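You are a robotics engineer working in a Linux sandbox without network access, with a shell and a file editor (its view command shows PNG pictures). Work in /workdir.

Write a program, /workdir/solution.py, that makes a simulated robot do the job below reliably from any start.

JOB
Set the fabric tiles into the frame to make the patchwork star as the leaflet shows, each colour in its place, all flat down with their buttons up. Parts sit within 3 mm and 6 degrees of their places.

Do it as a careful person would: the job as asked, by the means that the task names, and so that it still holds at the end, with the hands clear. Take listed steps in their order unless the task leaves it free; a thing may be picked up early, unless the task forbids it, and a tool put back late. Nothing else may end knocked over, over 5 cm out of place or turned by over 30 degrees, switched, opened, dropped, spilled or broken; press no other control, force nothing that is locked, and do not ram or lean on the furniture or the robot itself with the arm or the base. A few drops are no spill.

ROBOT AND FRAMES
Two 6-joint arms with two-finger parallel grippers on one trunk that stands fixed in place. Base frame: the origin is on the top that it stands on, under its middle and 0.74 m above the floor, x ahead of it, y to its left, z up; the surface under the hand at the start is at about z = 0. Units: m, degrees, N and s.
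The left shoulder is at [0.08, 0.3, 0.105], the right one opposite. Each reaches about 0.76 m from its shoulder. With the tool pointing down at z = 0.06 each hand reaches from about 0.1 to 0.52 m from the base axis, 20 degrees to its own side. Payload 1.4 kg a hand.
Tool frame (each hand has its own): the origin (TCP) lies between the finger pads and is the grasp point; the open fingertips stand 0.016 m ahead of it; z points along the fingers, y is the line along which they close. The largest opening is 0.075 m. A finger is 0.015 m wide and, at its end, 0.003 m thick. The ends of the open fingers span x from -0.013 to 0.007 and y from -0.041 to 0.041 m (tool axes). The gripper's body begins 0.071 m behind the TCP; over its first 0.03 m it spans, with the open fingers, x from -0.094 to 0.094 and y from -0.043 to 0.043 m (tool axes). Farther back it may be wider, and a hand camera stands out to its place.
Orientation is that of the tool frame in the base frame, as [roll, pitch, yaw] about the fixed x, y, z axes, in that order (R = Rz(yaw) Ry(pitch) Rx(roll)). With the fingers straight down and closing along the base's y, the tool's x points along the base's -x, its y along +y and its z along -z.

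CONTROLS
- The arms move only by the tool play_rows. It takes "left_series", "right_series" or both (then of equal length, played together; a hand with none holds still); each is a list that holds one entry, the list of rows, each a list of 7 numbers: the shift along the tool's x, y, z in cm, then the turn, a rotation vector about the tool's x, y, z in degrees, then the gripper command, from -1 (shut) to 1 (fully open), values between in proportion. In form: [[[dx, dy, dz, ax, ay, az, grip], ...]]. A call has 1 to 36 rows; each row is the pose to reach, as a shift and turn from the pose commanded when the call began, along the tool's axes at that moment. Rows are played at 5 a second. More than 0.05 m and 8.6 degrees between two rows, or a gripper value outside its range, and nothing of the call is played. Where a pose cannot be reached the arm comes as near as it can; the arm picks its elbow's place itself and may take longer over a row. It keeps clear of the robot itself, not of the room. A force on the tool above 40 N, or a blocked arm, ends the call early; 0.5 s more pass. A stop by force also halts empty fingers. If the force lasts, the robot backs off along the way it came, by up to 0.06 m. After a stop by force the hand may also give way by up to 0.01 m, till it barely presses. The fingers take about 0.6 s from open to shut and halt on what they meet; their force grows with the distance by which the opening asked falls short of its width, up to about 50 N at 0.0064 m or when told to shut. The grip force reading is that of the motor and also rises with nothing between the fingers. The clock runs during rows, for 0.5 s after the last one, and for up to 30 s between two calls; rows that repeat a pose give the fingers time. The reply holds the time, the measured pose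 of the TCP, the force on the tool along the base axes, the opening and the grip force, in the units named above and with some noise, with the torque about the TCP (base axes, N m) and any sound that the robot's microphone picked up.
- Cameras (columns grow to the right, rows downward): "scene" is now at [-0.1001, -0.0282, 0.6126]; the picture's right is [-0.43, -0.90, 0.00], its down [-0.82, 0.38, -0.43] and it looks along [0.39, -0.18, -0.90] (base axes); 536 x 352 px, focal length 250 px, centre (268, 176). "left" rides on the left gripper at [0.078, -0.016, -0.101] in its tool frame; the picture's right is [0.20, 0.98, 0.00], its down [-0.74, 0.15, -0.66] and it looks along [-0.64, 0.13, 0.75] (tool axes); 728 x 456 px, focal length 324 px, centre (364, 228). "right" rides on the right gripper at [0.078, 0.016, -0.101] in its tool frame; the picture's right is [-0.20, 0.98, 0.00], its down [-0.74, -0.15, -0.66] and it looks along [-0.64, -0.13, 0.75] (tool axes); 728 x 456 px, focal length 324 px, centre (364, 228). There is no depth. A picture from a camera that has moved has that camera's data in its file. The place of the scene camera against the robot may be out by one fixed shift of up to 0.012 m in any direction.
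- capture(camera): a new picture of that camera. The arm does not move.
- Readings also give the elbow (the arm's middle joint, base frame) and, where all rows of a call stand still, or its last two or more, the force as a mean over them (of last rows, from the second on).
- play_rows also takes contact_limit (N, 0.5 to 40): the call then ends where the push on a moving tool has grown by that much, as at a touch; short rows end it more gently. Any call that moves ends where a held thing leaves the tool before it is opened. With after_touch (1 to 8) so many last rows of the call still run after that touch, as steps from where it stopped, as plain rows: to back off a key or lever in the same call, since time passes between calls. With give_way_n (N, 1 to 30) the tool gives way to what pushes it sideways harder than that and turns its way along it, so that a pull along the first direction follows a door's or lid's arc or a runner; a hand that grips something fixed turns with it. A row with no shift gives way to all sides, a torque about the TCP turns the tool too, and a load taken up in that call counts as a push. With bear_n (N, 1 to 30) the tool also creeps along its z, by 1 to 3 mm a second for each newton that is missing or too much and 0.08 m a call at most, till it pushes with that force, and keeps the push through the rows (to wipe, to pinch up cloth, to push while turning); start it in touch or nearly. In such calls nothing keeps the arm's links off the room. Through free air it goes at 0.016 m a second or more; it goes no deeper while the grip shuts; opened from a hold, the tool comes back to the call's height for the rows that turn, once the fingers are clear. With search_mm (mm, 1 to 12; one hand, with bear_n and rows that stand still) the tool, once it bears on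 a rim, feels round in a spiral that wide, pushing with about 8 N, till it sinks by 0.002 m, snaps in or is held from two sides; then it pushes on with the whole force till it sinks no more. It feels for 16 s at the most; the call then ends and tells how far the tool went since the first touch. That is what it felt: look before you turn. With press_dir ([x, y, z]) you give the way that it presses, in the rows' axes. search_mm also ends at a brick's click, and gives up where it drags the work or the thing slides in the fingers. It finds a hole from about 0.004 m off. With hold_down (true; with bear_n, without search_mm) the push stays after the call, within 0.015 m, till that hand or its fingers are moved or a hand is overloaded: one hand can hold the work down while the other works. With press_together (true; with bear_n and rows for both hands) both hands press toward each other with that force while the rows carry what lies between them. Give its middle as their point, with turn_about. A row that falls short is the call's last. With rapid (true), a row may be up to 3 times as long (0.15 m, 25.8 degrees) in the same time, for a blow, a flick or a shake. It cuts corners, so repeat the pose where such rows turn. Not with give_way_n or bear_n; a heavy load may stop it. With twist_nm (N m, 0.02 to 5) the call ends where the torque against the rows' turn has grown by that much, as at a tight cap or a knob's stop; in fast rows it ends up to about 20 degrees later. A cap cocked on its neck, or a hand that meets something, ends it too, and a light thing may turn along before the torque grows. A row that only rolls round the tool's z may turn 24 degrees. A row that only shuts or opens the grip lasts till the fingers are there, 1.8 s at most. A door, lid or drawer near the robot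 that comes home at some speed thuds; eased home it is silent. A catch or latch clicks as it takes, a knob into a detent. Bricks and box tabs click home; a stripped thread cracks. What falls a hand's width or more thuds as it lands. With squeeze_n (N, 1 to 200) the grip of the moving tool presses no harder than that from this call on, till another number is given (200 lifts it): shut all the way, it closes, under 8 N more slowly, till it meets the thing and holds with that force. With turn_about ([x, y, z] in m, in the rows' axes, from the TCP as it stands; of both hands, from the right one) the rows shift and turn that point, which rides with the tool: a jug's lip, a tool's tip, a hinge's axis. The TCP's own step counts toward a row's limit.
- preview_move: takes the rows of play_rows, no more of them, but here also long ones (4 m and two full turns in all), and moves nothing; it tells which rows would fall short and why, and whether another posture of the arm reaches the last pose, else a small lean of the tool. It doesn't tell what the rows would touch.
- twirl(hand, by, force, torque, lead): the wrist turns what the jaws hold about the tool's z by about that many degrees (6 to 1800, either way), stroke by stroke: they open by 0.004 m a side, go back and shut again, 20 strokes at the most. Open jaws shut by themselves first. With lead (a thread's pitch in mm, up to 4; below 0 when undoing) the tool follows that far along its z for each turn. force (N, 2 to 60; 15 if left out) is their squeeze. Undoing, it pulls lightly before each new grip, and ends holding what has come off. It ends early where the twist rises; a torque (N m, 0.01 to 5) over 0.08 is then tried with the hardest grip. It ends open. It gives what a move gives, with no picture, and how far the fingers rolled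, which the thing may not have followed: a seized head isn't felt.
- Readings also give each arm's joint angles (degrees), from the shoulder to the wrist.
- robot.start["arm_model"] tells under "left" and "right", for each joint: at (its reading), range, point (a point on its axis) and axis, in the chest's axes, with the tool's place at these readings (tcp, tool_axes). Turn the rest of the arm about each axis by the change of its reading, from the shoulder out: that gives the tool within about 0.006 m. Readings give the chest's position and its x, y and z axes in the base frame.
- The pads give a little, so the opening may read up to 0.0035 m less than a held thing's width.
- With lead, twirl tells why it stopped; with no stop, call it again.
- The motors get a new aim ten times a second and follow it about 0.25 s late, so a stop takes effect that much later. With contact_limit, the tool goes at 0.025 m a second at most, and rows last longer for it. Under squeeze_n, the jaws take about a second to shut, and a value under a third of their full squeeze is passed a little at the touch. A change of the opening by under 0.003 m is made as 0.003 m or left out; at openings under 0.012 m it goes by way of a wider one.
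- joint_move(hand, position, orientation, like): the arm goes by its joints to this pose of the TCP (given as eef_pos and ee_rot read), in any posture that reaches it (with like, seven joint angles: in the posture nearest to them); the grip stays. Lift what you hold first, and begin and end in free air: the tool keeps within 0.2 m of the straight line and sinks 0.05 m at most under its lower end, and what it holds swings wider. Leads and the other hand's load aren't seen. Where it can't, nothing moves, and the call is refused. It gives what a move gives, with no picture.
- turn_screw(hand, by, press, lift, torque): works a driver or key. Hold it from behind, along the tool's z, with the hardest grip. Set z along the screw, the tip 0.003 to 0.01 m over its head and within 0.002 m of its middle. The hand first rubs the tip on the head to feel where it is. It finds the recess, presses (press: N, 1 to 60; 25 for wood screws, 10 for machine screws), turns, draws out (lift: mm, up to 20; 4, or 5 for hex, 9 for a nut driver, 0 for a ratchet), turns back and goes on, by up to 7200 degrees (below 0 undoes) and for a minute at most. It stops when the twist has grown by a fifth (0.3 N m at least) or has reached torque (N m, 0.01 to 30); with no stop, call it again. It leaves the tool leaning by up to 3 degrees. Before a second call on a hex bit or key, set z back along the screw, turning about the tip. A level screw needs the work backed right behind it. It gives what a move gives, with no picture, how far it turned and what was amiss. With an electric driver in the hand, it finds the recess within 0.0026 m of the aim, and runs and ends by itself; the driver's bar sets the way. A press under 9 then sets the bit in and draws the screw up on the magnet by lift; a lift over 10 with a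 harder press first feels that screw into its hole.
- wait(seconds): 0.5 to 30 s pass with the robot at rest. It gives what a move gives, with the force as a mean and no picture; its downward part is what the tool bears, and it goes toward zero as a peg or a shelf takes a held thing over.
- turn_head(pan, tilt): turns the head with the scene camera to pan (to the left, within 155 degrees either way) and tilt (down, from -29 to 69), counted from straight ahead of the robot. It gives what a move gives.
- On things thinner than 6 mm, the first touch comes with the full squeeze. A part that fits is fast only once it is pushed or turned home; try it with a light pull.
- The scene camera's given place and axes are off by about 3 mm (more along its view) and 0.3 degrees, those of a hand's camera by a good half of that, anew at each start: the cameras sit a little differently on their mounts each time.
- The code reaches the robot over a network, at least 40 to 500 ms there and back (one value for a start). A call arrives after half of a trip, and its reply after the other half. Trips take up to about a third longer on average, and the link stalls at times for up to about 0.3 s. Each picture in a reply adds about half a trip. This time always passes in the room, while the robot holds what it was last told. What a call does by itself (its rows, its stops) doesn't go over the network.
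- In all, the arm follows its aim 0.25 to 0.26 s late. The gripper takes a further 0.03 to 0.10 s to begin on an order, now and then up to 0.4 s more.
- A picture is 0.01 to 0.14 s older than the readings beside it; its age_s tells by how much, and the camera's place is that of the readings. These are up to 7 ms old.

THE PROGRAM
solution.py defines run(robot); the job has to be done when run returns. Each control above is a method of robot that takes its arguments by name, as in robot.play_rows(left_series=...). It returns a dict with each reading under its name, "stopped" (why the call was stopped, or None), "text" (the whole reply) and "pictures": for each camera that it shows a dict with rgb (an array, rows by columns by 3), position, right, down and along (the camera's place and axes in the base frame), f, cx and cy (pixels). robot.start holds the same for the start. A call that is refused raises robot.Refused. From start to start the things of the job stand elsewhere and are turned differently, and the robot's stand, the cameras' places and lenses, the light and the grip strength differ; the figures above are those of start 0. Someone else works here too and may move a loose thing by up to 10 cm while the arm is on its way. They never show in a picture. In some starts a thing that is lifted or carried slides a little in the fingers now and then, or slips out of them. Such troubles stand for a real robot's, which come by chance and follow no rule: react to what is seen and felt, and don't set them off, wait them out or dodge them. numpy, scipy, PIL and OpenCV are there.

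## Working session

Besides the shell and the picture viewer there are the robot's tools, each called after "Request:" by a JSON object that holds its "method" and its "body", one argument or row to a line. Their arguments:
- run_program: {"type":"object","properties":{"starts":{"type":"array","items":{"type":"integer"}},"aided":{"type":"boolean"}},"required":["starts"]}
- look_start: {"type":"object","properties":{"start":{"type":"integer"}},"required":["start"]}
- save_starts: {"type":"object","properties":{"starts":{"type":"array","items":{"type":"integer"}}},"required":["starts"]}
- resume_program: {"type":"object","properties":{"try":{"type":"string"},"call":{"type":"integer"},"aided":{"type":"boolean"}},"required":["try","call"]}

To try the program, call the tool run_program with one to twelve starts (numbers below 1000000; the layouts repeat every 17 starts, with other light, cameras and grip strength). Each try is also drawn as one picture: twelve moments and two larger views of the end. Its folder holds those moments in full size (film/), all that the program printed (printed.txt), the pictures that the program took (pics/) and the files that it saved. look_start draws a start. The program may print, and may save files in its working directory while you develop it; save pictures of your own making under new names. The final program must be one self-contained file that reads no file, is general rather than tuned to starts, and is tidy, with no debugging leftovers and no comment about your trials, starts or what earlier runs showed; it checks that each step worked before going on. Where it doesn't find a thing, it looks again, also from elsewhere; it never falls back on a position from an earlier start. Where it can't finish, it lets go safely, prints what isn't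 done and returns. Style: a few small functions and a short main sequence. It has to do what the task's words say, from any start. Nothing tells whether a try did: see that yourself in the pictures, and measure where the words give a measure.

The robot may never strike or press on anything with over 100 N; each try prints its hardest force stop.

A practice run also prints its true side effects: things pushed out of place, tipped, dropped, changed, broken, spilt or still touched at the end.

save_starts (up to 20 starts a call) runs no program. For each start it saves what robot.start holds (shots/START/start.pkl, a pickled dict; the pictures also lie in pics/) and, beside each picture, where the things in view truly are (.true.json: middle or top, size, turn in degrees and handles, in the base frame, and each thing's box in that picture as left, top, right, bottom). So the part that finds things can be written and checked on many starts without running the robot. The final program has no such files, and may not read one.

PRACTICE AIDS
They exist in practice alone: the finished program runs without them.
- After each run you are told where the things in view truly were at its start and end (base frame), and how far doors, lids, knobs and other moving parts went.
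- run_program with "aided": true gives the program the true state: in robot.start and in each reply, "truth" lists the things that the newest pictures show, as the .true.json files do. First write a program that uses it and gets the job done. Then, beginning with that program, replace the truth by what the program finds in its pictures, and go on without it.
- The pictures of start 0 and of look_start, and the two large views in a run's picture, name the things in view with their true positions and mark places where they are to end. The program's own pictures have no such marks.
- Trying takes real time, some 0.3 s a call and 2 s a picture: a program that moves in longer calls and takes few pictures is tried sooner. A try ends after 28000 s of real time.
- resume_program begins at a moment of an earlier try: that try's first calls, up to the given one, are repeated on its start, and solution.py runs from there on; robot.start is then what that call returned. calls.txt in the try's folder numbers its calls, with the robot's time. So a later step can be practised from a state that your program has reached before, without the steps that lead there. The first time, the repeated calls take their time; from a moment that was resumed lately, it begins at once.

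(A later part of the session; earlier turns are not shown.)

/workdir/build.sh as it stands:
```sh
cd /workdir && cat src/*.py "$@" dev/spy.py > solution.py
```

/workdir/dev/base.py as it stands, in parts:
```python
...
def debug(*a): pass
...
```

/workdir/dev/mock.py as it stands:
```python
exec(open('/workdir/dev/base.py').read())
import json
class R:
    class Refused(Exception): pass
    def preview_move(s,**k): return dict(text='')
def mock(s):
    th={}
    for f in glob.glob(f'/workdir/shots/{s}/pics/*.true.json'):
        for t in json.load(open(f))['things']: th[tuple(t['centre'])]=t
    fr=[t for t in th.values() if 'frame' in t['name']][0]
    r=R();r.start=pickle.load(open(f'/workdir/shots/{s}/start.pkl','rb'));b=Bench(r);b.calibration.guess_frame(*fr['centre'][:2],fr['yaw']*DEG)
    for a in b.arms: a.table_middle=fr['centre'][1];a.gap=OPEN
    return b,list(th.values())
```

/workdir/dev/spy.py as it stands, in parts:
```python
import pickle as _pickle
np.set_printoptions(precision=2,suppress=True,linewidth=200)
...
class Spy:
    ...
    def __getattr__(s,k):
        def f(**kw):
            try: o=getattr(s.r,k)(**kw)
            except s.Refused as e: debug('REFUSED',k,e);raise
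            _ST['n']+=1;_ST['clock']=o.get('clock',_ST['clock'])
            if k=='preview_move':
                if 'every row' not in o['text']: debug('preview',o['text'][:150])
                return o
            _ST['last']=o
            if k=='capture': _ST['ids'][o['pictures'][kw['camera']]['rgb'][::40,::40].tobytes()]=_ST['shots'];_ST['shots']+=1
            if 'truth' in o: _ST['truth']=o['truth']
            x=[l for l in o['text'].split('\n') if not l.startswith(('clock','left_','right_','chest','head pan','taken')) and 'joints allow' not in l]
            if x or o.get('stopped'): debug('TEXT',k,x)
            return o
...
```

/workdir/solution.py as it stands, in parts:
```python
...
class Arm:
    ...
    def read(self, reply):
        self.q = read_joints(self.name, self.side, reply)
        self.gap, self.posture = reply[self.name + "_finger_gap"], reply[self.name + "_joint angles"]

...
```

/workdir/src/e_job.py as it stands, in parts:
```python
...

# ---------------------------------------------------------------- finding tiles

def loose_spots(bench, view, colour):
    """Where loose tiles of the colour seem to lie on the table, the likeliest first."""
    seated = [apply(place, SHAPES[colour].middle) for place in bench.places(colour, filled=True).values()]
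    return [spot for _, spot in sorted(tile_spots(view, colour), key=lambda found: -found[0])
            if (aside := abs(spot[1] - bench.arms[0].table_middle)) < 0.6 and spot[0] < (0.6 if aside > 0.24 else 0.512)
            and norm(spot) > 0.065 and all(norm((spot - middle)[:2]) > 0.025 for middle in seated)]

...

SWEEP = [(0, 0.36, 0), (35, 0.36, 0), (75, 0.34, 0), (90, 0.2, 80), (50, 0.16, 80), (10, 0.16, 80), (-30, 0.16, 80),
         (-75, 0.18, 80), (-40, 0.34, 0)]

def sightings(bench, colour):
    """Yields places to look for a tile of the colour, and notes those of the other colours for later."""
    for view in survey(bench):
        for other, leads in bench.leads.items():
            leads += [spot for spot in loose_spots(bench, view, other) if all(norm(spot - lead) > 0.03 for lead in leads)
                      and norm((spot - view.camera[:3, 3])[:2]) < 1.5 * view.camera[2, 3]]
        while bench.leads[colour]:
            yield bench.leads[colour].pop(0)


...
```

View /workdir/v/a.png

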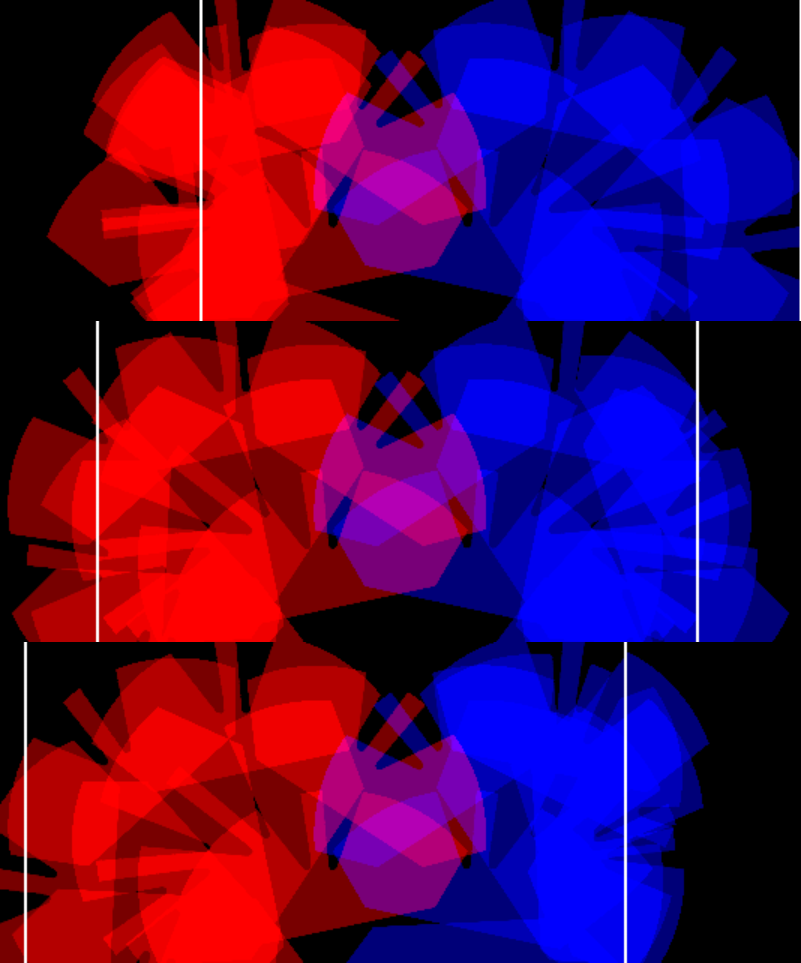

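```bash
cd /workdir && python3 - <<'EOF'
p='/workdir/src/e_job.py';s=open(p).read()
i=s.index("SWEEP = [");j=s.index("def sightings")
s=s[:i]+s[j:]
s=s.replace('''# ---------------------------------------------------------------- finding tiles

''','''# ---------------------------------------------------------------- finding tiles

# Where a hand looks round its foot: azimuth, reach, and the hand's turn.
SWEEP = [(0, 0.42, 0), (35, 0.44, 0), (70, 0.36, 0), (90, 0.2, 80), (35, 0.16, 80), (-20, 0.16, 80), (-75, 0.18, 80),
         (-40, 0.4, 0)]


''')
open(p,'w').write(s)
p='/workdir/dev/spy.py';s=open(p).read()
s=s.replace("        def f(**kw):\n","        def f(**kw):\n            if _ST['clock']>2400 or _os.path.exists('/workdir/STOP'): raise RuntimeError('cut')\n").replace("import pickle as _pickle","import pickle as _pickle, os as _os")
open(p,'w').write(s)
EOF
sh build.sh; python3 -m pyflakes solution.py 2>/dev/null | head
```

```text
(no output)
```

Request:
{"method": "run_program", "body": {
  "starts": [4,8,12,1,14,16],
  "aided": true
}}

```text
start 4: the program ran to its end; ended at 1150 s after 669 calls; force stops 0; side effects: none; picture: runs/017_start4/film.png
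truly, at the start (base frame, m): patchwork frame middle [0.319, 0.005, 0.009], turned -85.0 degrees; large square tile middle [0.415, 0.198, 0.02], turned 162.0 degrees; large triangle tile middle [0.499, 0.414, 0.02], turned -139.0 degrees; small triangle tile middle [0.317, 0.394, 0.02], turned -83.0 degrees; small triangle tile middle [0.266, 0.317, 0.02], turned 54.0 degrees; small square tile middle [0.325, 0.185, 0.02], turned -88.0 degrees; large triangle tile middle [0.409, 0.363, 0.02], turned 91.0 degrees; small triangle tile middle [0.224, 0.168, 0.02], turned -107.0 degrees; small square tile middle [0.191, 0.252, 0.017], turned 71.0 degrees; large triangle tile middle [0.481, -0.207, 0.02], turned -170.0 degrees; small triangle tile middle [0.156, -0.312, 0.012], turned -121.0 degrees; small square tile middle [0.383, -0.246, 0.02], turned -117.0 degrees; large triangle tile middle [0.358, -0.397, 0.02], turned 20.0 degrees; small triangle tile middle [0.296, -0.321, 0.02], turned -164.0 degrees; small triangle tile middle [0.143, -0.206, 0.012], turned 162.0 degrees; small square tile middle [0.282, -0.434, 0.02], turned 177.0 degrees
truly, at the end (base frame, m): patchwork frame middle [0.319, 0.005, 0.009], turned -85.0 degrees; large square tile middle [0.32, 0.005, 0.022], turned 95.0 degrees; large triangle tile middle [0.406, 0.012, 0.022], turned -40.0 degrees; small triangle tile middle [0.288, 0.069, 0.022], turned 5.0 degrees; small triangle tile middle [0.339, 0.073, 0.022], turned 95.0 degrees; small square tile middle [0.245, 0.069, 0.022], turned -85.0 degrees; large triangle tile middle [0.311, 0.093, 0.022], turned 50.0 degrees; small triangle tile middle [0.382, 0.036, 0.022], turned -85.0 degrees; small triangle tile middle [0.387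, -0.016, 0.022], turned 6.0 degrees; small square tile middle [0.383, 0.08, 0.022], turned 5.0 degrees; large triangle tile middle [0.231, -0.003, 0.022], turned 140.0 degrees; small triangle tile middle [0.255, -0.027, 0.022], turned 95.0 degrees; small triangle tile middle [0.299, -0.064, 0.022], turned -85.0 degrees; small square tile middle [0.255, -0.069, 0.022], turned -85.0 degrees; large triangle tile middle [0.325, -0.083, 0.022], turned -130.0 degrees; small triangle tile middle [0.35, -0.059, 0.022], turned -176.0 degrees
The star is complete.

start 8: the program ran to its end; ended at 1870 s after 1301 calls; force stops 0; side effects: none; picture: runs/017_start8/film.png
truly, at the start (base frame, m): patchwork frame middle [0.327, -0.225, 0.009], turned -87.0 degrees; large square tile middle [0.445, 0.01, 0.02], turned -84.0 degrees; large triangle tile middle [0.47, 0.117, 0.02], turned 1.0 degrees; small triangle tile middle [0.297, 0.154, 0.02], turned -134.0 degrees; small triangle tile middle [0.3, 0.043, 0.02], turned -50.0 degrees; small square tile middle [0.325, -0.015, 0.02], turned -88.0 degrees; large triangle tile middle [0.389, 0.131, 0.02], turned 30.0 degrees; small triangle tile middle [0.175, -0.07, 0.016], turned -84.0 degrees; small triangle tile middle [0.207, 0.192, 0.02], turned 78.0 degrees; small square tile middle [0.201, 0.089, 0.02], turned 97.0 degrees; large triangle tile middle [0.474, -0.385, 0.02], turned -11.0 degrees; small triangle tile middle [0.135, -0.594, 0.012], turned -169.0 degrees; small square tile middle [0.348, -0.49, 0.02], turned -119.0 degrees; large triangle tile middle [0.428, -0.568, 0.02], turned -71.0 degrees; small triangle tile middle [0.241, -0.477, 0.02], turned 27.0 degrees; small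 triangle tile middle [0.267, -0.402, 0.02], turned 23.0 degrees
truly, at the end (base frame, m): patchwork frame middle [0.327, -0.225, 0.009], turned -87.0 degrees; large square tile middle [0.327, -0.225, 0.022], turned 3.0 degrees; large triangle tile middle [0.331, -0.312, 0.022], turned -131.0 degrees; small triangle tile middle [0.356, -0.29, 0.022], turned -177.0 degrees; small triangle tile middle [0.304, -0.293, 0.022], turned -86.0 degrees; small square tile middle [0.392, -0.152, 0.022], turned -87.0 degrees; large triangle tile middle [0.414, -0.22, 0.022], turned -42.0 degrees; small triangle tile middle [0.392, -0.196, 0.022], turned -87.0 degrees; small triangle tile middle [0.394, -0.247, 0.022], turned 3.0 degrees; small square tile middle [0.399, -0.289, 0.022], turned 93.0 degrees; large triangle tile middle [0.321, -0.137, 0.022], turned 48.0 degrees; small triangle tile middle [0.263, -0.253, 0.022], turned 93.0 degrees; small triangle tile middle [0.259, -0.202, 0.022], turned -176.0 degrees; small square tile middle [0.262, -0.297, 0.022], turned -87.0 degrees; large triangle tile middle [0.239, -0.23, 0.022], turned 138.0 degrees; small triangle tile middle [0.297, -0.159, 0.022], turned 3.0 degrees
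The star is complete.

start 12: the program crashed; ended at 2401 s after 1988 calls; force stops 0; side effects: star goose3 is still touched; picture: runs/017_start12/film.png
truly, at the start (base frame, m): patchwork frame middle [0.271, -0.219, 0.009], turned 87.0 degrees; large square tile middle [0.462, -0.032, 0.02], turned 165.0 degrees; large triangle tile middle [0.484, 0.214, 0.02], turned 92.0 degrees; small triangle tile middle [0.317, 0.194, 0.02], turned -83.0 degrees; small triangle tile middle [0.307, 0.135, 0.02], turned 59.0 degrees; small square tile middle [0.428, 0.07, 0.02], turned 64.0 degrees; large triangle tile middle [0.409, 0.188, 0.02], turned 107.0 degrees; small triangle tile middle [0.141, -0.007, 0.012], turned -167.0 degrees; small triangle tile middle [0.195, 0.204, 0.018], turned -153.0 degrees; small square tile middle [0.194, 0.079, 0.018], turned -62.0 degrees; large triangle tile middle [0.454, -0.321, 0.017], turned 114.0 degrees; small triangle tile middle [0.294, -0.639, 0.02], turned -156.0 degrees; small triangle tile middle [0.11, -0.561, 0.012], turned 156.0 degrees; small square tile middle [0.389, -0.524, 0.02], turned 117.0 degrees; large triangle tile middle [0.46, -0.614, 0.02], turned 160.0 degrees; small triangle tile middle [0.202, -0.478, 0.02], turned 176.0 degrees
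truly, at the end (base frame, m): patchwork frame middle [0.271, -0.219, 0.009], turned 87.0 degrees; large square tile middle [0.27, -0.219, 0.022], turned -93.0 degrees; large triangle tile middle [0.358, -0.224, 0.022], turned -48.0 degrees; small triangle tile middle [0.337, -0.197, 0.022], turned -93.0 degrees; small triangle tile middle [0.335, -0.248, 0.022], turned -2.0 degrees; small square tile middle [0.428, 0.07, 0.02], turned 64.0 degrees; large triangle tile middle [0.274, -0.131, 0.022], turned 42.0 degrees; small triangle tile middle [0.292, -0.286, 0.022], turned 177.0 degrees; small triangle tile middle [0.3, -0.154, 0.022], turned 88.0 degrees; small square tile middle [0.194, 0.079, 0.018], turned -62.0 degrees; large triangle tile middle [0.265, -0.307, 0.022], turned -138.0 degrees; small triangle tile middle [0.247, -0.152, 0.022], turned -3.0 degrees; small triangle tile middle [0.205, -0.189, 0.022], turned 177.0 degrees; small square tile middle [0.389, -0.524, 0.02], turned 117.0 degrees; large triangle tile middle [0.179, -0.214, 0.053], turned 132.0 degrees; small triangle tile middle [0.203, -0.241, 0.022], turned 87.0 degrees
Traceback (most recent call last):
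  File "solution.py", line 1330, in run
    try: _run(Spy(robot))
         ~~~~^^^^^^^^^^^^
  File "solution.py", line 1283, in run
    set_colour(bench, colour)
    ~~~~~~~~~~^^^^^^^^^^^^^^^
  File "solution.py", line 1270, in set_colour
    bring_home(bench, colour, spot)
    ~~~~~~~~~~^^^^^^^^^^^^^^^^^^^^^
  File "solution.py", line 1258, in bring_home
    spot = advance(bench, arm, colour, spot)
  File "solution.py", line 1224, in advance
    seat_tile(bench, arm, seat)
    ~~~~~~~~~^^^^^^^^^^^^^^^^^^
  File "solution.py", line 1142, in seat_tile
    above = arm.align(above, -UP, wanted, 0.0012)
  File "solution.py", line 834, in align
    self.play([aim - 2 * drag - signs * RUN_UP] * 2 + [aim - k / 4 * signs * RUN_UP for k in (3, 2, 1, 0, 0)])
    ~~~~~~~~~^^^^^^^^^^^^^^^^^^^^^^^^^^^^^^^^^^^^^^^^^^^^^^^^^^^^^^^^^^^^^^^^^^^^^^^^^^^^^^^^^^^^^^^^^^^^^^^^^
  File "solution.py", line 1335, in _logged
    try: _play(self,aims,**o)
         ~~~~~^^^^^^^^^^^^^^^
  File "solution.py", line 793, in play
    reply = self.call(self.robot.play_rows, **self.rows(steps[first:first + 36]), **options)
  File "solution.py", line 696, in call
    return control(**arguments)
  File "solution.py", line 1314, in f
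    if _ST['clock']>2400 or _os.path.exists('/workdir/STOP'): raise RuntimeError('cut')
                                                              ^^^^^^^^^^^^^^^^^^^^^^^^^
RuntimeError: cut

start 1: the program ran to its end; ended at 2399 s after 1593 calls; force stops 0; side effects: none; picture: runs/017_start1/film.png
truly, at the start (base frame, m): patchwork frame middle [0.339, 0.15, 0.009], turned -89.0 degrees; large square tile middle [0.365, 0.346, 0.02], turned -154.0 degrees; large triangle tile middle [0.508, 0.502, 0.02], turned 81.0 degrees; small triangle tile middle [0.149, 0.301, 0.012], turned 88.0 degrees; small triangle tile middle [0.316, 0.438, 0.02], turned -96.0 degrees; small square tile middle [0.375, 0.517, 0.02], turned -133.0 degrees; large triangle tile middle [0.395, 0.604, 0.016], turned 7.0 degrees; small triangle tile middle [0.118, 0.527, 0.012], turned 129.0 degrees; small triangle tile middle [0.291, 0.537, 0.02], turned 153.0 degrees; small square tile middle [0.223, 0.401, 0.02], turned -124.0 degrees; large triangle tile middle [0.48, -0.016, 0.02], turned -177.0 degrees; small triangle tile middle [0.042, -0.126, 0.012], turned 112.0 degrees; small triangle tile middle [0.112, 0.022, 0.012], turned 123.0 degrees; small square tile middle [0.451, -0.085, 0.02], turned 114.0 degrees; large triangle tile middle [0.432, -0.269, 0.02], turned 169.0 degrees; small triangle tile middle [0.29, -0.155, 0.02], turned -19.0 degrees
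truly, at the end (base frame, m): patchwork frame middle [0.339, 0.15, 0.009], turned -89.0 degrees; large square tile middle [0.339, 0.151, 0.022], turned -179.0 degrees; large triangle tile middle [0.427, 0.152, 0.022], turned -44.0 degrees; small triangle tile middle [0.242, 0.032, 0.008], turned 156.0 degrees; small triangle tile middle [0.313, 0.082, 0.022], turned -89.0 degrees; small square tile middle [0.406, 0.221, 0.022], turned -179.0 degrees; large triangle tile middle [0.336, 0.238, 0.022], turned 46.0 degrees; small triangle tile middle [0.311, 0.217, 0.022], turned 1.0 degrees; small triangle tile middle [0.405, 0.126, 0.022], turned 1.0 degrees; small square tile middle [0.268, 0.219, 0.022], turned -179.0 degrees; large triangle tile middle [0.25, 0.149, 0.022], turned 136.0 degrees; small triangle tile middle [0.404, 0.178, 0.022], turned -89.0 degrees; small triangle tile middle [0.272, 0.175, 0.022], turned -179.0 degrees; small square tile middle [0.271, 0.08, 0.022], turned 92.0 degrees; large triangle tile middle [0.34, 0.062, 0.022], turned -134.0 degrees; small triangle tile middle [0.272, 0.122, 0.022], turned 91.0 degrees
Tiles not in place: 1 teal.

start 14: the program ran to its end; ended at 1094 s after 698 calls; force stops 0; side effects: none; picture: runs/017_start14/film.png
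truly, at the start (base frame, m): patchwork frame middle [0.329, -0.2, 0.009], turned -90.0 degrees; large square tile middle [0.445, 0.01, 0.02], turned -84.0 degrees; large triangle tile middle [0.511, 0.182, 0.02], turned -136.0 degrees; small triangle tile middle [0.201, 0.207, 0.023], turned -38.0 degrees; small triangle tile middle [0.117, 0.073, 0.012], turned -103.0 degrees; small square tile middle [0.354, 0.032, 0.02], turned 15.0 degrees; large triangle tile middle [0.397, 0.113, 0.02], turned -119.0 degrees; small triangle tile middle [0.241, 0.006, 0.02], turned -95.0 degrees; small triangle tile middle [0.104, -0.028, 0.012], turned -124.0 degrees; small square tile middle [0.297, 0.138, 0.02], turned 91.0 degrees; large triangle tile middle [0.49, -0.425, 0.02], turned -44.0 degrees; small triangle tile middle [0.092, -0.458, 0.012], turned 101.0 degrees; small square tile middle [0.32, -0.511, 0.02], turned 82.0 degrees; large triangle tile middle [0.41, -0.596, 0.02], turned -106.0 degrees; small triangle tile middle [0.241, -0.387, 0.02], turned -92.0 degrees; small square tile middle [0.295, -0.345, 0.019], turned -97.0 degrees
truly, at the end (base frame, m): patchwork frame middle [0.411, -0.207, 0.009], turned -90.0 degrees; large square tile middle [0.411, -0.206, 0.022], turned -90.0 degrees; large triangle tile middle [0.5, -0.208, 0.022], turned -45.0 degrees; small triangle tile middle [0.345, -0.233, 0.022], turned 91.0 degrees; small triangle tile middle [0.385, -0.273, 0.022], turned -90.0 degrees; small square tile middle [0.342, -0.138, 0.022], turned 0.0 degrees; large triangle tile middle [0.411, -0.295, 0.022], turned -134.0 degrees; small triangle tile middle [0.437, -0.274, 0.022], turned 180.0 degrees; small triangle tile middle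 [0.344, -0.181, 0.022], turned -180.0 degrees; small square tile middle [0.343, -0.277, 0.022], turned 90.0 degrees; large triangle tile middle [0.411, -0.12, 0.022], turned 45.0 degrees; small triangle tile middle [0.477, -0.182, 0.022], turned -90.0 degrees; small triangle tile middle [0.437, -0.142, 0.022], turned 91.0 degrees; small square tile middle [0.48, -0.139, 0.022], turned -179.0 degrees; large triangle tile middle [0.323, -0.207, 0.022], turned 135.0 degrees; small triangle tile middle [0.385, -0.141, 0.022], turned 0.0 degrees
The star is complete.

start 16: the program ran to its end; ended at 1960 s after 1216 calls; force stops 0; side effects: none; picture: runs/017_start16/film.png
truly, at the start (base frame, m): patchwork frame middle [0.343, 0.084, 0.009], turned -89.0 degrees; large square tile middle [0.459, 0.271, 0.02], turned -72.0 degrees; large triangle tile middle [0.505, 0.521, 0.02], turned -35.0 degrees; small triangle tile middle [0.317, 0.494, 0.02], turned -83.0 degrees; small triangle tile middle [0.264, 0.369, 0.02], turned -157.0 degrees; small square tile middle [0.325, 0.285, 0.02], turned -88.0 degrees; large triangle tile middle [0.415, 0.456, 0.02], turned -178.0 degrees; small triangle tile middle [0.261, 0.282, 0.02], turned 120.0 degrees; small triangle tile middle [0.224, 0.453, 0.02], turned 172.0 degrees; small square tile middle [0.146, 0.407, 0.012], turned 136.0 degrees; large triangle tile middle [0.478, -0.11, 0.02], turned -57.0 degrees; small triangle tile middle [0.317, -0.083, 0.02], turned -85.0 degrees; small triangle tile middle [0.024, -0.126, 0.012], turned -97.0 degrees; small square tile middle [0.329, -0.142, 0.02], turned -77.0 degrees; large triangle tile middle [0.395, -0.272, 0.02], turned 161.0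 degrees; small triangle tile middle [0.219, -0.226, 0.02], turned 167.0 degrees
truly, at the end (base frame, m): patchwork frame middle [0.343, 0.084, 0.009], turned -89.0 degrees; large square tile middle [0.343, 0.085, 0.022], turned -89.0 degrees; large triangle tile middle [0.431, 0.086, 0.022], turned -44.0 degrees; small triangle tile middle [0.315, 0.149, 0.022], turned 2.0 degrees; small triangle tile middle [0.409, 0.06, 0.022], turned 2.0 degrees; small square tile middle [0.272, 0.152, 0.022], turned -88.0 degrees; large triangle tile middle [0.342, 0.172, 0.022], turned 46.0 degrees; small triangle tile middle [0.277, 0.058, 0.022], turned 91.0 degrees; small triangle tile middle [0.368, 0.151, 0.022], turned 92.0 degrees; small square tile middle [-0.037, 0.601, 0.012], turned 150.0 degrees; large triangle tile middle [0.255, 0.081, 0.022], turned 136.0 degrees; small triangle tile middle [0.408, 0.11, 0.022], turned -89.0 degrees; small triangle tile middle [0.275, 0.109, 0.022], turned -179.0 degrees; small square tile middle [0.413, 0.016, 0.022], turned 1.0 degrees; large triangle tile middle [0.344, -0.004, 0.022], turned -134.0 degrees; small triangle tile middle [0.371, 0.018, 0.022], turned -180.0 degrees
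Tiles not in place: 1 blue.
```

```bash
cd /workdir
cat > dev/digest.py <<'EOF'
import sys,re,glob
for run in sys.argv[1:]:
  for d in sorted(glob.glob('/workdir/runs/'+run)):
    print('##',d);cur=''
    for l in open(d+'/debug.txt'):
        n,t,r=re.match(r'\[(\d+) (\d+)\] (.*)',l).groups()
        if r.startswith('====='):
            print(cur);w=r.replace('[','').replace(']','').split();cur='%s %ss %s %s %s,%s'%(n,t,w[1],w[2][0],w[3],w[4])
        elif r.startswith('examine'): cur+=' E('+'|'.join('%s %s %s'%(a,b[1:] if b[0]=='0' else b,d) for a,b,c,d in (x.split() for x in re.findall(r"'([^']*)'",r)))+')'
        elif r.startswith('sunk'): cur+=' s'+r.split()[1]
        elif r.startswith('CHECK'): cur+=' C'+r.split()[1][1:]
        elif r.startswith('TROUBLE'): cur+=' T%s:'%n+r[8:50]
        elif r.startswith('set down'): cur+=' down'
        elif r.startswith('preview'): cur+='p'
        elif r.startswith(('TEXT','REFUSED')): cur+=' X%s:'%n+r[15:75]
        elif r.startswith('spot_frame'): cur+=' FRAME'
    print(cur)
EOF
python3 dev/digest.py 017_start4 017_start14 017_start8
```

```text
## /workdir/runs/017_start4
 FRAME
42 66s red l 0.41,0.19 E(70 .93 1) s-1.0 C.88
74 120s teal r 0.29,-0.32 E(26 .83 2) s1.0 C.00
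97 155s teal l 0.21,0.16 E(34 .93 2) s-0.6 C.84
122 197s teal r 0.15,-0.3 E(28 1.00 1)pppp s-0.9 C.97
193 310s teal l 0.3,0.4 E(36 .93 1) s-0.8 C.95
219 355s yellow l 0.26,0.3 E(19 .84 1|20 .88 1) s0.0 C.95
250 409s yellow r 0.14,-0.2 E(24 .90 2) s0.4 C.59
273 452s yellow l 0.19,0.36 E(8 .53 20|22 .80 23) s-1.2 C.94
305 515s yellow r 0.16,-0.38 E(18 .80 3) s-0.2 C.79
331 562s cream l 0.4,0.34 E(57 .97 3) s-0.6 C.91
352 599s cream r 0.47,-0.2 E(58 .95 1) s-0.1 C.93
377 645s cream l 0.49,0.41 E(51 .91 3) s0.8 C.61
402 695s cream r 0.6,-0.49 E(-1 .30 4|1 .47 31|6 .68 150) T416:the arm can't get there
420 732s cream r 0.6,-0.49 E(0 .38 5|1 .45 28|4 .45 165)
432 750s cream r 0.6,-0.41
438 761s cream r 0.11,-0.08
441 768s cream r 0.03,-0.21
444 772s cream l 0.03,0.2
449 784s cream r 0.04,-0.27 E(0 .20 2|0 .19 19|1 .35 98)
460 810s cream r 0.34,-0.42ppppppppppppppp E(47 .95 1) s-0.1 C.75
500 873s blue r 0.37,-0.25 E(36 .84 0) s-0.1 C.77
523 908s blue l 0.31,0.17 E(45 .93 0) s-0.3 C.97
546 945s blue l 0.19,0.24 E(39 .88 13|39 .89 13) s-0.2 C.86
575 995s blue r 0.28,-0.43 E(40 .89 1) T594:the frame isn't where it was down
609 1052s blue r 0.39,-0.27 FRAME E(47 .87 0) s0.5 C.76
## /workdir/runs/017_start14
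 FRAME FRAME
62 83s red r 0.44,0.01 E(59 .79 1) s-1.0 C.93
86 119s teal r 0.22,0. E(24 .83 2) s-0.1 C.00
107 151s teal l 0.2,0.2 E(0 .39 9|24 .86 31) down
136 201s teal r 0.27,0. E(31 .88 0|32 .90 1) s-0.1 C.93
182 274s teal r 0.21,-0.45 E(31 .89 1) s-0.8 C.85
203 306s teal r 0.17,-0.33 E(29 1.00 1)ppppppppppppppppppp s0.3 C.70
250 350s yellow r 0.1,0.07 E(32 .91 0) s0.2 C.67
273 390s yellow r 0.08,-0.02 E(26 .85 2) s0.1 C.58
300 428s yellow r 0.1,-0.47 E(24 .90 3) s0.2 C.88
323 466s yellow r 0.25,-0.37 E(20 .84 1|21 .88 1) T344:the tile isn't in the hand as it was down
358 531s yellow r -0.02,-0.61 E(22 .90 3) T373:the tile isn't in the hand as it was down
387 584s yellow r -0.02,-0.61 E(19 .76 4|17 .76 5) s0.9 C.87
419 641s cream r 0.38,0.12 E(32 .80 0|32 .80 0) down
448 691s cream r -0.02,-0.64 E(31 .84 2) s-0.4 C.94
471 726s cream l 0.5,0.19 E(57 .90 1) down
494 770s cream r 0.13,-0.09 E(36 .90 3) s0.6 C.86
519 811s cream r 0.07,-0.21
522 816s cream r 0.49,-0.4 E(54 .84 2) s-0.8 C.97
545 854s cream r 0.45,-0.57 E(58 .90 2) s0.8 C.97
574 898s blue r 0.34,0.03 E(39 .88 2) s-1.0 C.77
599 934s blue r 0.28,0.14 E(47 .95 1) down
620 969s blue r -0.02,-0.64 E(40 .91 2) s-0.8 C.91
642 1008s blue r 0.28,-0.34 E(34 .83 13|36 .86 13) s-0.1 C.95
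671 1050s blue r 0.33,-0.5 E(41 .86 1) s0.4 C.79
## /workdir/runs/017_start8
 FRAME
42 60s red r 0.44,0.02 E(47 .93 0) s-0.3 C.91
74 107s teal l 0.28,0.17 E(23 .77 1|23 .76 1) down
102 153s teal r 0.13,0. E(30 .98 1) s-0.1 C.67
125 192s teal r 0.17,-0.06 E(0 .28 2|3 .44 53|15 .77 109)pppppppppppppppppppppppppppppppppppppppp T174:the arm can't get there
178 222s teal r 0.17,-0.06 E(0 .23 3|5 .50 57|19 .81 110)pppppppppppppppppppppppppppppppppppppppp T227:the arm can't get there
231 253s teal r 0.17,-0.06 E(0 .22 2|6 .50 58|19 .80 110) T240:the arm can't get there
245 282s teal r 0.17,-0.06 E(0 .30 2|2 .41 42|16 .80 110)pppppppppppppppppppppppppppppppppppppppp T294:the arm can't get there
299 317s teal r 0.17,-0.06 E(0 .28 4|3 .45 64|12 .72 111) T308:the arm can't get there
312 344s teal r 0.17,-0.06 E(0 .25 4|4 .50 51|9 .67 109) T321:the arm can't get there
325 371s teal r 0.17,-0.06 E(0 .22 1|0 .39 46|14 .74 111) T334:the arm can't get there
350 420s teal r 0.1,-0.4 E(31 1.00 1) s0.4 C.95
376 466s teal r 0.22,-0.48 E(25 .80 2) s-0.0 C.85
403 506s teal r 0.18,-0.06 E(0 .28 2|1 .38 41|15 .74 109)pppppppppppppppppppppppppppppppppppppppp T452:the arm can't get there
456 536s teal r 0.18,-0.06 E(0 .22 3|3 .45 44|12 .70 108)pppppppppppppppppppppppppppppppppppppppp T505:the arm can't get there
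509 567s teal r 0.18,-0.06 E(0 .24 1|2 .42 43|16 .88 110) T518:the arm can't get there
522 594s teal r 0.18,-0.06 E(0 .32 2|5 .49 65|14 .80 112) T531:the arm can't get there
535 623s teal r 0.18,-0.06 E(0 .27 0|2 .48 45|16 .84 109)pppppppppppppppppppppppppppppppppppppppp T584:the arm can't get there
589 658s teal r 0.18,-0.06 E(0 .23 3|2 .42 58|17 .83 110) T598:the arm can't get there
602 688s teal r 0.18,-0.06 E(0 .21 4|6 .48 58|10 .72 112) T611:the arm can't get there
641 750s teal r 0.17,-0.06 E(0 .27 3|5 .50 54|20 .92 110) T652:the arm can't get there
656 781s teal r 0.17,-0.06 E(0 .25 2|7 .57 57|19 .95 111) T665:the arm can't get there
669 808s teal r 0.17,-0.06 E(0 .25 1|7 .55 60|18 .85 111) T678:the arm can't get there
682 837s teal r 0.17,-0.06 E(0 .24 6|4 .51 50|20 .94 111) T691:the arm can't get there
695 864s teal r 0.17,-0.06 E(0 .29 6|2 .42 48|15 .68 109) T704:the arm can't get there
708 893s teal r 0.17,-0.06 E(0 .24 3|3 .45 46|8 .64 104)pp T734:the fingers hold only the button's rim
739 947s teal r 0.17,-0.06 E(0 .24 5|2 .40 57|18 .75 91)pp T759:the fingers hold only the button's rim X761:["right hand out of reach, approached as far as the arm can:
770 1002s teal r 0.19,-0.05 E(0 .17 1|1 .38 34|17 .82 91)p down
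797 1056s teal r 0.,-0.66 E(30 .98 1) s1.0 C.97
822 1104s yellow l 0.2,0.19 E(25 .87 0) down
841 1136s yellow r 0.14,-0.05 E(28 .85 2) s0.6 C.70
866 1178s yellow r 0.28,0.05 E(22 .94 1) s-0.0 C.69
887 1209s yellow r 0.13,-0.6 E(18 .82 2|18 .84 2) T900:the tile isn't where it was
904 1235s yellow r 0.13,-0.6
907 1239s yellow r 0.24,-0.41 E(23 .86 2) s-0.3 C.87
945 1292s yellow r 0.16,-0.51 E(23 .92 3) s1.4 C.82
973 1337s cream r 0.45,-0.38 E(37 .84 2) s0.2 C.77
994 1368s cream r 0.36,0.13 E(36 .85 2) s-0.2 C.72
1023 1411s cream l 0.45,0.13 E(60 .96 0) down
1046 1451s cream r 0.14,-0.09 E(39 .93 2) s-0.5 C.74
1072 1499s cream l 0.48,0.11
1077 1507s cream r 0.07,-0.2
1082 1519s cream r 0.02,-0.2
1085 1522s cream r 0.47,-0.42
1088 1529s cream r 0.05,-0.41
1091 1534s cream r 0.05,-0.28ppppppppp X1106:["right hand out of reach, approached as far as the arm can: T1106:a pose was out of reach X1108:["right hand out of reach, approached as far as the arm can: X1109:["right hand out of reach, approached as far as the arm can: X1110:["right hand out of reach, approached as far as the arm can: X1111:["right hand out of reach, approached as far as the arm can:
1111 1555s cream r 0.05,-0.28ppppp E(0 .11 2|0 .06 34|0 .20 117)
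1128 1574s cream r 0.14,-0.36
1131 1586s cream l 0.07,0.31 E(-1 .24 6|0 .24 15|0 .26 105)
1142 1602s cream l -0.01,0.34ppppp E(-3 .17 2|-1 .21 23|0 .23 159)
1160 1636s cream r 0.36,-0.29
1165 1652s cream r 0.57,-0.71 E(0 .32 0|4 .51 19|3 .45 159)
1174 1667s cream r 0.4,-0.55 E(51 .83 2) s-0.6 C.88
1201 1720s blue r 0.31,-0.01 E(40 .86 1) s0.2 C.89
1226 1755s blue r 0.19,0.09 E(35 .83 13|35 .84 13) s-0.6 C.80
1255 1802s blue r 0.2,-0.59 E(35 .81 0) s-0.7 C.86
1276 1834s blue r 0.32,-0.5 E(49 .96 1) s-0.1 C.82
```

```bash
cd /workdir && ls runs/017_start4/film; python3 -c "
import cv2
im=cv2.imread('runs/017_start4/film.png');print(im.shape)"
```

```text
00_0s.png
01_49s.png
02_81s.png
03_127s.png
04_205s.png
05_325s.png
06_443s.png
07_594s.png
08_737s.png
09_873s.png
10_1021s.png
11_1150s.png
(1000, 1280, 3)
```

View /workdir/runs/017_start4/film.png

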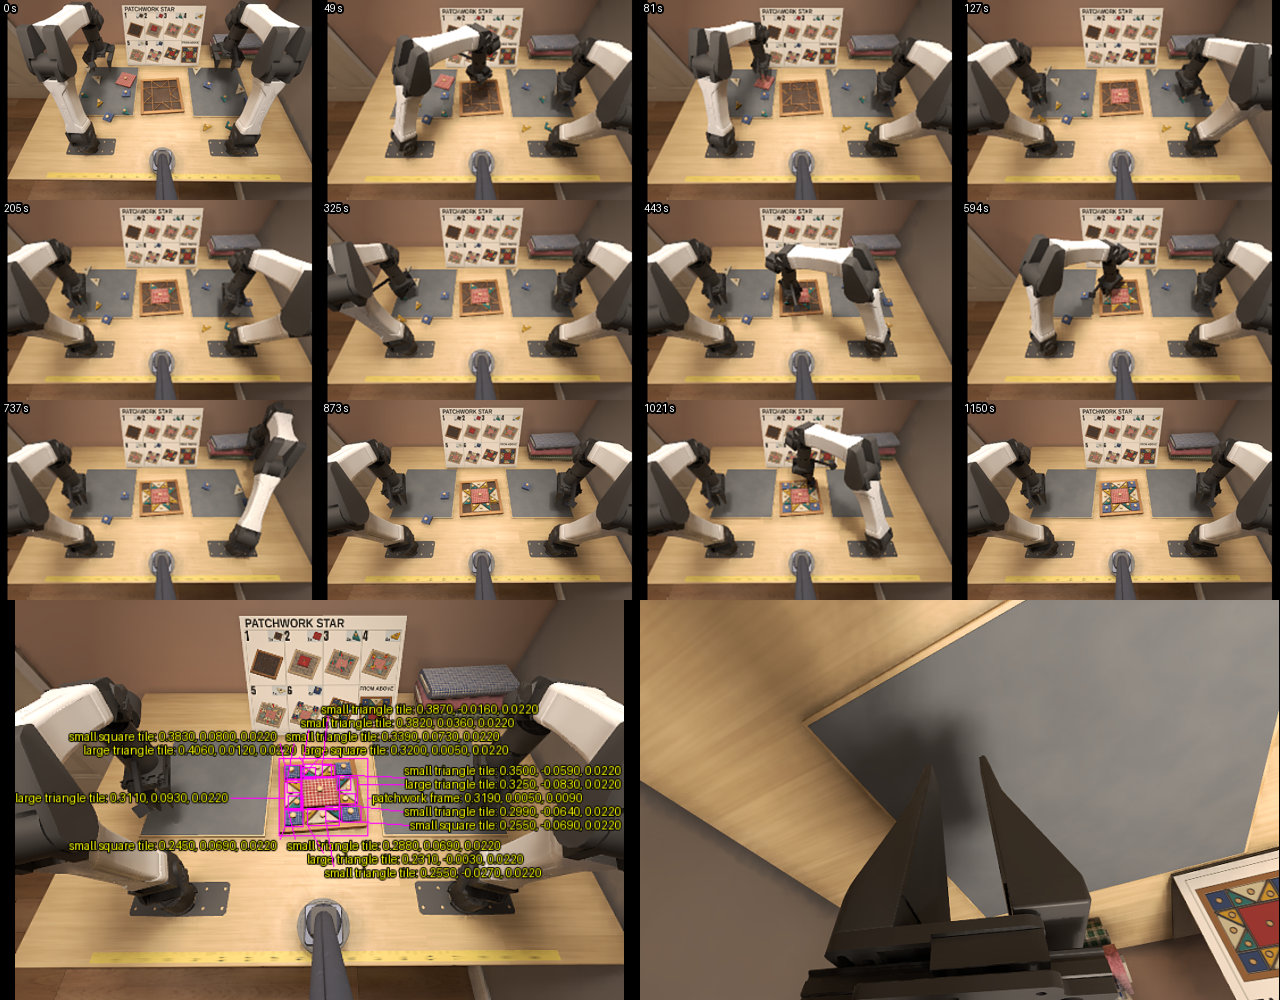

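```bash
cd /workdir && python3 - <<'EOF'
s=open('dev/digest.py').read()
s=s.replace("for run in sys.argv[1:]:","""_print=print
def print(*a):
    t=re.sub(r'p{5,}',lambda m:'p*%d'%len(m[0]),' '.join(a))
    if not re.fullmatch(r'\\d+ \\d+s \\w+ . \\S+ E\\([^)]*\\)p*( down| s-?[01]\\.\\d C(\\.[6-9].|\\.00))|',t): _print(t)
for run in sys.argv[1:]:""").replace("r[15:75]","re.sub(r'.*approached as far as the arm can.*?: .*?: ','',r[15:])[:45]")
open('dev/digest.py','w').write(s)
EOF
python3 dev/digest.py 017_start12 | cut -c1-200| head -40;  python3 dev/digest.py 017_start1 | cut -c1-200| head -16; python3 dev/digest.py 017_start16 | grep -v cream | cut -c1-200| head -24
```

```text
## /workdir/runs/017_start12
 FRAME
192 306s yellow l 0.19,0.22 E(7 .58 13|18 .79 18) T208:the fingers missed the button
287 474s yellow r 0.12,-0.54 E(21 .90 1) s-2.0 C.77
309 514s yellow r 0.2,-0.39 E(0 .24 3|1 .38 67|11 .67 89)p*40 T358:the arm can't get there
362 550s yellow r 0.2,-0.39 E(0 .28 5|0 .33 26|6 .62 89)p*40 T411:the arm can't get there
415 582s yellow r 0.2,-0.39 E(0 .35 6|0 .37 60|4 .64 86)
424 597s yellow r -0.02,-0.37
442 633s yellow r 0.2,-0.39 E(0 .28 0|0 .29 15|4 .52 89)
451 648s yellow r -0.02,-0.36p
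458 667s yellow r 0.19,-0.38 E(0 .34 5|1 .39 51|13 .76 89)p*40 T507:the arm can't get there
511 703s yellow r 0.19,-0.38 E(0 .23 2|0 .30 57|9 .70 88)p*40 T560:the arm can't get there
564 736s yellow r 0.19,-0.38 E(0 .29 2|1 .39 39|12 .74 89)p*40 T613:the arm can't get there
617 771s yellow r 0.19,-0.38 E(0 .34 1|1 .34 52|13 .78 88)p*40 T666:the arm can't get there
670 804s yellow r 0.19,-0.38 E(0 .32 1|2 .42 39|9 .74 87)p*40 T719:the arm can't get there
723 837s yellow r 0.19,-0.38 E(0 .28 1|1 .43 43|8 .62 86)p*40 T772:the arm can't get there
776 871s yellow r 0.19,-0.38 E(0 .34 0|0 .33 48|13 .68 89)p*13 T808:the fingers hold only the button's rim
815 928s yellow r 0.19,-0.36 E(0 .30 3|0 .29 37|8 .76 107) T824:the arm can't get there
828 956s yellow r 0.19,-0.36 E(0 .27 1|0 .37 47|6 .64 101)p*40 T877:the arm can't get there
881 991s yellow r 0.19,-0.36 E(0 .21 1|0 .32 40|6 .70 106) T890:the arm can't get there
894 1017s yellow r 0.19,-0.36 E(0 .27 2|0 .38 39|5 .67 105) T903:the arm can't get there
907 1044s yellow r 0.19,-0.36 E(0 .31 1|0 .36 46|8 .75 106) T916:the arm can't get there
920 1069s yellow r 0.19,-0.36 E(0 .30 1|1 .38 38|7 .70 114) T929:the arm can't get there
933 1092s yellow r 0.19,-0.36 E(-1 .18 2|0 .27 39|13 .78 106) T945:the arm can't get therepp
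998 1187s yellow r 0.2,-0.39 E(0 .28 2|0 .33 27|7 .66 109) T1007:the arm can't get there
1011 1214s yellow r 0.2,-0.39 E(0 .17 1|0 .32 50|9 .74 108) T1020:the arm can't get there
1024 1238s yellow r 0.2,-0.39 E(0 .20 2|0 .31 39|9 .68 107) T1033:the arm can't get there
1037 1260s yellow r 0.2,-0.39 E(-1 .25 5|0 .33 38|9 .76 106) T1046:the arm can't get there
1050 1283s yellow r 0.2,-0.39 E(0 .24 3|0 .34 41|7 .66 107) T1059:the arm can't get there
1063 1308s yellow r 0.2,-0.39 E(0 .27 2|1 .38 48|10 .72 105)p*40 T1112:the arm can't get there
1116 1339s yellow r 0.2,-0.39 E(0 .22 1|0 .30 40|7 .66 110) T1125:the arm can't get there
1129 1364s yellow r -0.02,-0.36
1132 1370s yellow r -0.02,-0.5
1138 1381s yellow r 0.2,-0.38 E(0 .31 1|0 .33 46|10 .79 107) T1147:the arm can't get there
1151 1407s yellow r 0.2,-0.38 E(0 .24 3|0 .33 45|11 .76 108) T1160:the arm can't get there
1164 1430s yellow r 0.2,-0.38 E(0 .24 1|0 .33 44|10 .77 108) T1173:the arm can't get there
1177 1454s yellow r 0.2,-0.38 E(0 .26 1|0 .33 36|7 .71 105) T1186:the arm can't get there
1190 1482s yellow r 0.2,-0.38 E(0 .24 2|0 .35 37|6 .59 104)p*40 T1239:the arm can't get there
1243 1516s yellow r 0.2,-0.38 E(0 .23 2|0 .38 51|9 .70 107) T1252:the arm can't get there
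1256 1540s yellow r 0.2,-0.38 E(0 .22 2|0 .29 32|4 .65 105)p
## /workdir/runs/017_start1
 FRAME
148 226s teal l 0.12,0.51 E(28 1.00 1) T158:the fingers missed the button
186 292s teal l 0.16,0.31 E(30 1.00 1)pp X194:the arm would meet the robot's body; short by T194:a pose was out of reach
198 311s teal l 0.16,0.31 E(30 1.00 1)pp X206:the arm would meet the robot's body; short by T206:a pose was out of reach
210 325s teal l 0.16,0.31 E(27 1.00 0)pp T224:the fingers missed the button
228 354s teal l 0.16,0.31 E(30 .96 0)p*6 T246:the fingers missed the button
250 377s teal l 0.16,0.31 E(27 1.00 0)pppp T266:the fingers missed the button
270 405s teal l 0.16,0.31 E(28 1.00 1)pp T284:the fingers missed the button
288 431s teal l 0.16,0.31 E(32 .87 0|31 .86 0)p X304:the arm would meet the robot's body; short by T304:a pose was out of reach
311 466s teal l 0.15,0.28 E(31 .98 0)pp T323:the fingers missed the button
327 492s teal l 0.15,0.28 E(31 .98 0)pp T339:the fingers missed the button
343 516s teal l 0.15,0.28 E(26 .92 1)pp X351:the arm would meet the robot's body; short by T351:a pose was out of reach
355 531s teal l 0.15,0.28 E(31 .97 0)ppp T368:the fingers missed the button
372 557s teal l 0.15,0.28 E(27 1.00 0)pp T384:the fingers missed the button
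388 582s teal l 0.15,0.28 E(26 .98 0)pp T400:the fingers missed the button
## /workdir/runs/017_start16
 FRAME
233 384s yellow l -0.02,0.49p
237 393s yellow l -0.02,0.43
240 395s yellow l -0.02,0.4
243 398s yellow l -0.02,0.53
468 802s blue r 0.26,-0.31 X470:['stops so far: 1'] E(36 .84 1) X473:['stops so far: 1'] X474:['stops so far: 1'] X476:['stops so far: 1'] X477:['stops so far: 1'] X479:['stops so far: 1'] X480:['stop
489 836s blue l 0.31,0.29 X490:['stops so far: 1'] X491: ['stops so far: 1'] X493:['stops so far: 1'] E(45 .90 1) X496:['stops so far: 1'] X497:['stops so far: 1'] X499:['stops so far: 1'] X500:['stop
512 872s blue r 0.31,-0.14 X513:['stops so far: 1'] X514: ['stops so far: 1'] X516:['stops so far: 1'] E(40 .89 1) X519:['stops so far: 1'] X520:['stops so far: 1'] X522:['stops so far: 1'] X523:['sto
537 912s blue l 0.17,0.4 X538:['stops so far: 1'] X539: ['stops so far: 1'] X541:['stops so far: 1'] E(44 1.00 1) X544:['stops so far: 1'] X545:['stops so far: 1'] X547:['stops so far: 1'] X548:['stop
566 971s blue l -0.02,0.6 X567:['stops so far: 1'] FRAME X569:['stops so far: 1'] X571:['stops so far: 1'] T572:the frame isn't where it was X573:['stops so far: 1'] X574:['stops so far: 1'] X575:['st
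576 986s blue l -0.02,0.6 X577:['stops so far: 1'] FRAME X579:['stops so far: 1'] X581:['stops so far: 1'] T582:the frame isn't where it was X583:['stops so far: 1'] X584:['stops so far: 1'] X585:['st
586 1001s blue l -0.02,0.6 X587:['stops so far: 1'] FRAME X589:['stops so far: 1'] X591:['stops so far: 1'] T592:the frame isn't where it was X593:['stops so far: 1'] X594:['stops so far: 1'] X595:['s
596 1016s blue l -0.02,0.6 X597:['stops so far: 1'] FRAME X599:['stops so far: 1'] X601:['stops so far: 1'] T602:the frame isn't where it was X603:['stops so far: 1'] X604:['stops so far: 1'] X605:['s
606 1030s blue l -0.02,0.6 X607:['stops so far: 1'] FRAME X609:['stops so far: 1'] X611:['stops so far: 1'] T612:the frame isn't where it was X613:['stops so far: 1'] X614:['stops so far: 1'] X615:['s
616 1046s blue l -0.02,0.6 X617:['stops so far: 1'] FRAME X619:['stops so far: 1'] X621:['stops so far: 1'] T622:the frame isn't where it was X623:['stops so far: 1'] X624:['stops so far: 1'] X625:['s
635 1072s blue l -0.02,0.6 X636:['stops so far: 1'] X637:['stops so far: 1'] X638: ['stops so far: 1'] FRAME X640:['stops so far: 1'] X642:['stops so far: 1'] T643:the frame isn't where it was X644:['
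647 1092s blue l -0.02,0.6 X648:['stops so far: 1'] FRAME X650:['stops so far: 1'] X652:['stops so far: 1'] T653:the frame isn't where it was X654:['stops so far: 1'] X655:['stops so far: 1'] X656:['s
657 1107s blue l -0.02,0.6 X658:['stops so far: 1'] FRAME X660:['stops so far: 1'] X662:['stops so far: 1'] T663:the frame isn't where it was X664:['stops so far: 1'] X665:['stops so far: 1'] X666:['s
667 1121s blue l -0.02,0.6 X668:['stops so far: 1'] FRAME X670:['stops so far: 1'] X672:['stops so far: 1'] T673:the frame isn't where it was X674:['stops so far: 1'] X675:['stops so far: 1'] X676:['s
677 1136s blue l -0.02,0.6 X678:['stops so far: 1'] FRAME X680:['stops so far: 1'] X682:['stops so far: 1'] T683:the frame isn't where it was X684:['stops so far: 1'] X685:['stops so far: 1'] X686:['s
687 1151s blue l -0.02,0.6 X688:['stops so far: 1'] FRAME X690:['stops so far: 1'] X692:['stops so far: 1'] T693:the frame isn't where it was X694:['stops so far: 1'] X695:['stops so far: 1'] X696:['s
697 1166s blue l -0.02,0.6 X698:['stops so far: 1'] FRAME X700:['stops so far: 1'] X702:['stops so far: 1'] T703:the frame isn't where it was X704:['stops so far: 1'] X705:['stops so far: 1'] X706:['s
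710 1188s blue l -0.02,0.6 X711:['stops so far: 1'] X712:['stops so far: 1'] X713: ['stops so far: 1'] FRAME X715:['stops so far: 1'] X717:['stops so far: 1'] T718:the frame isn't where it was X719:['
```

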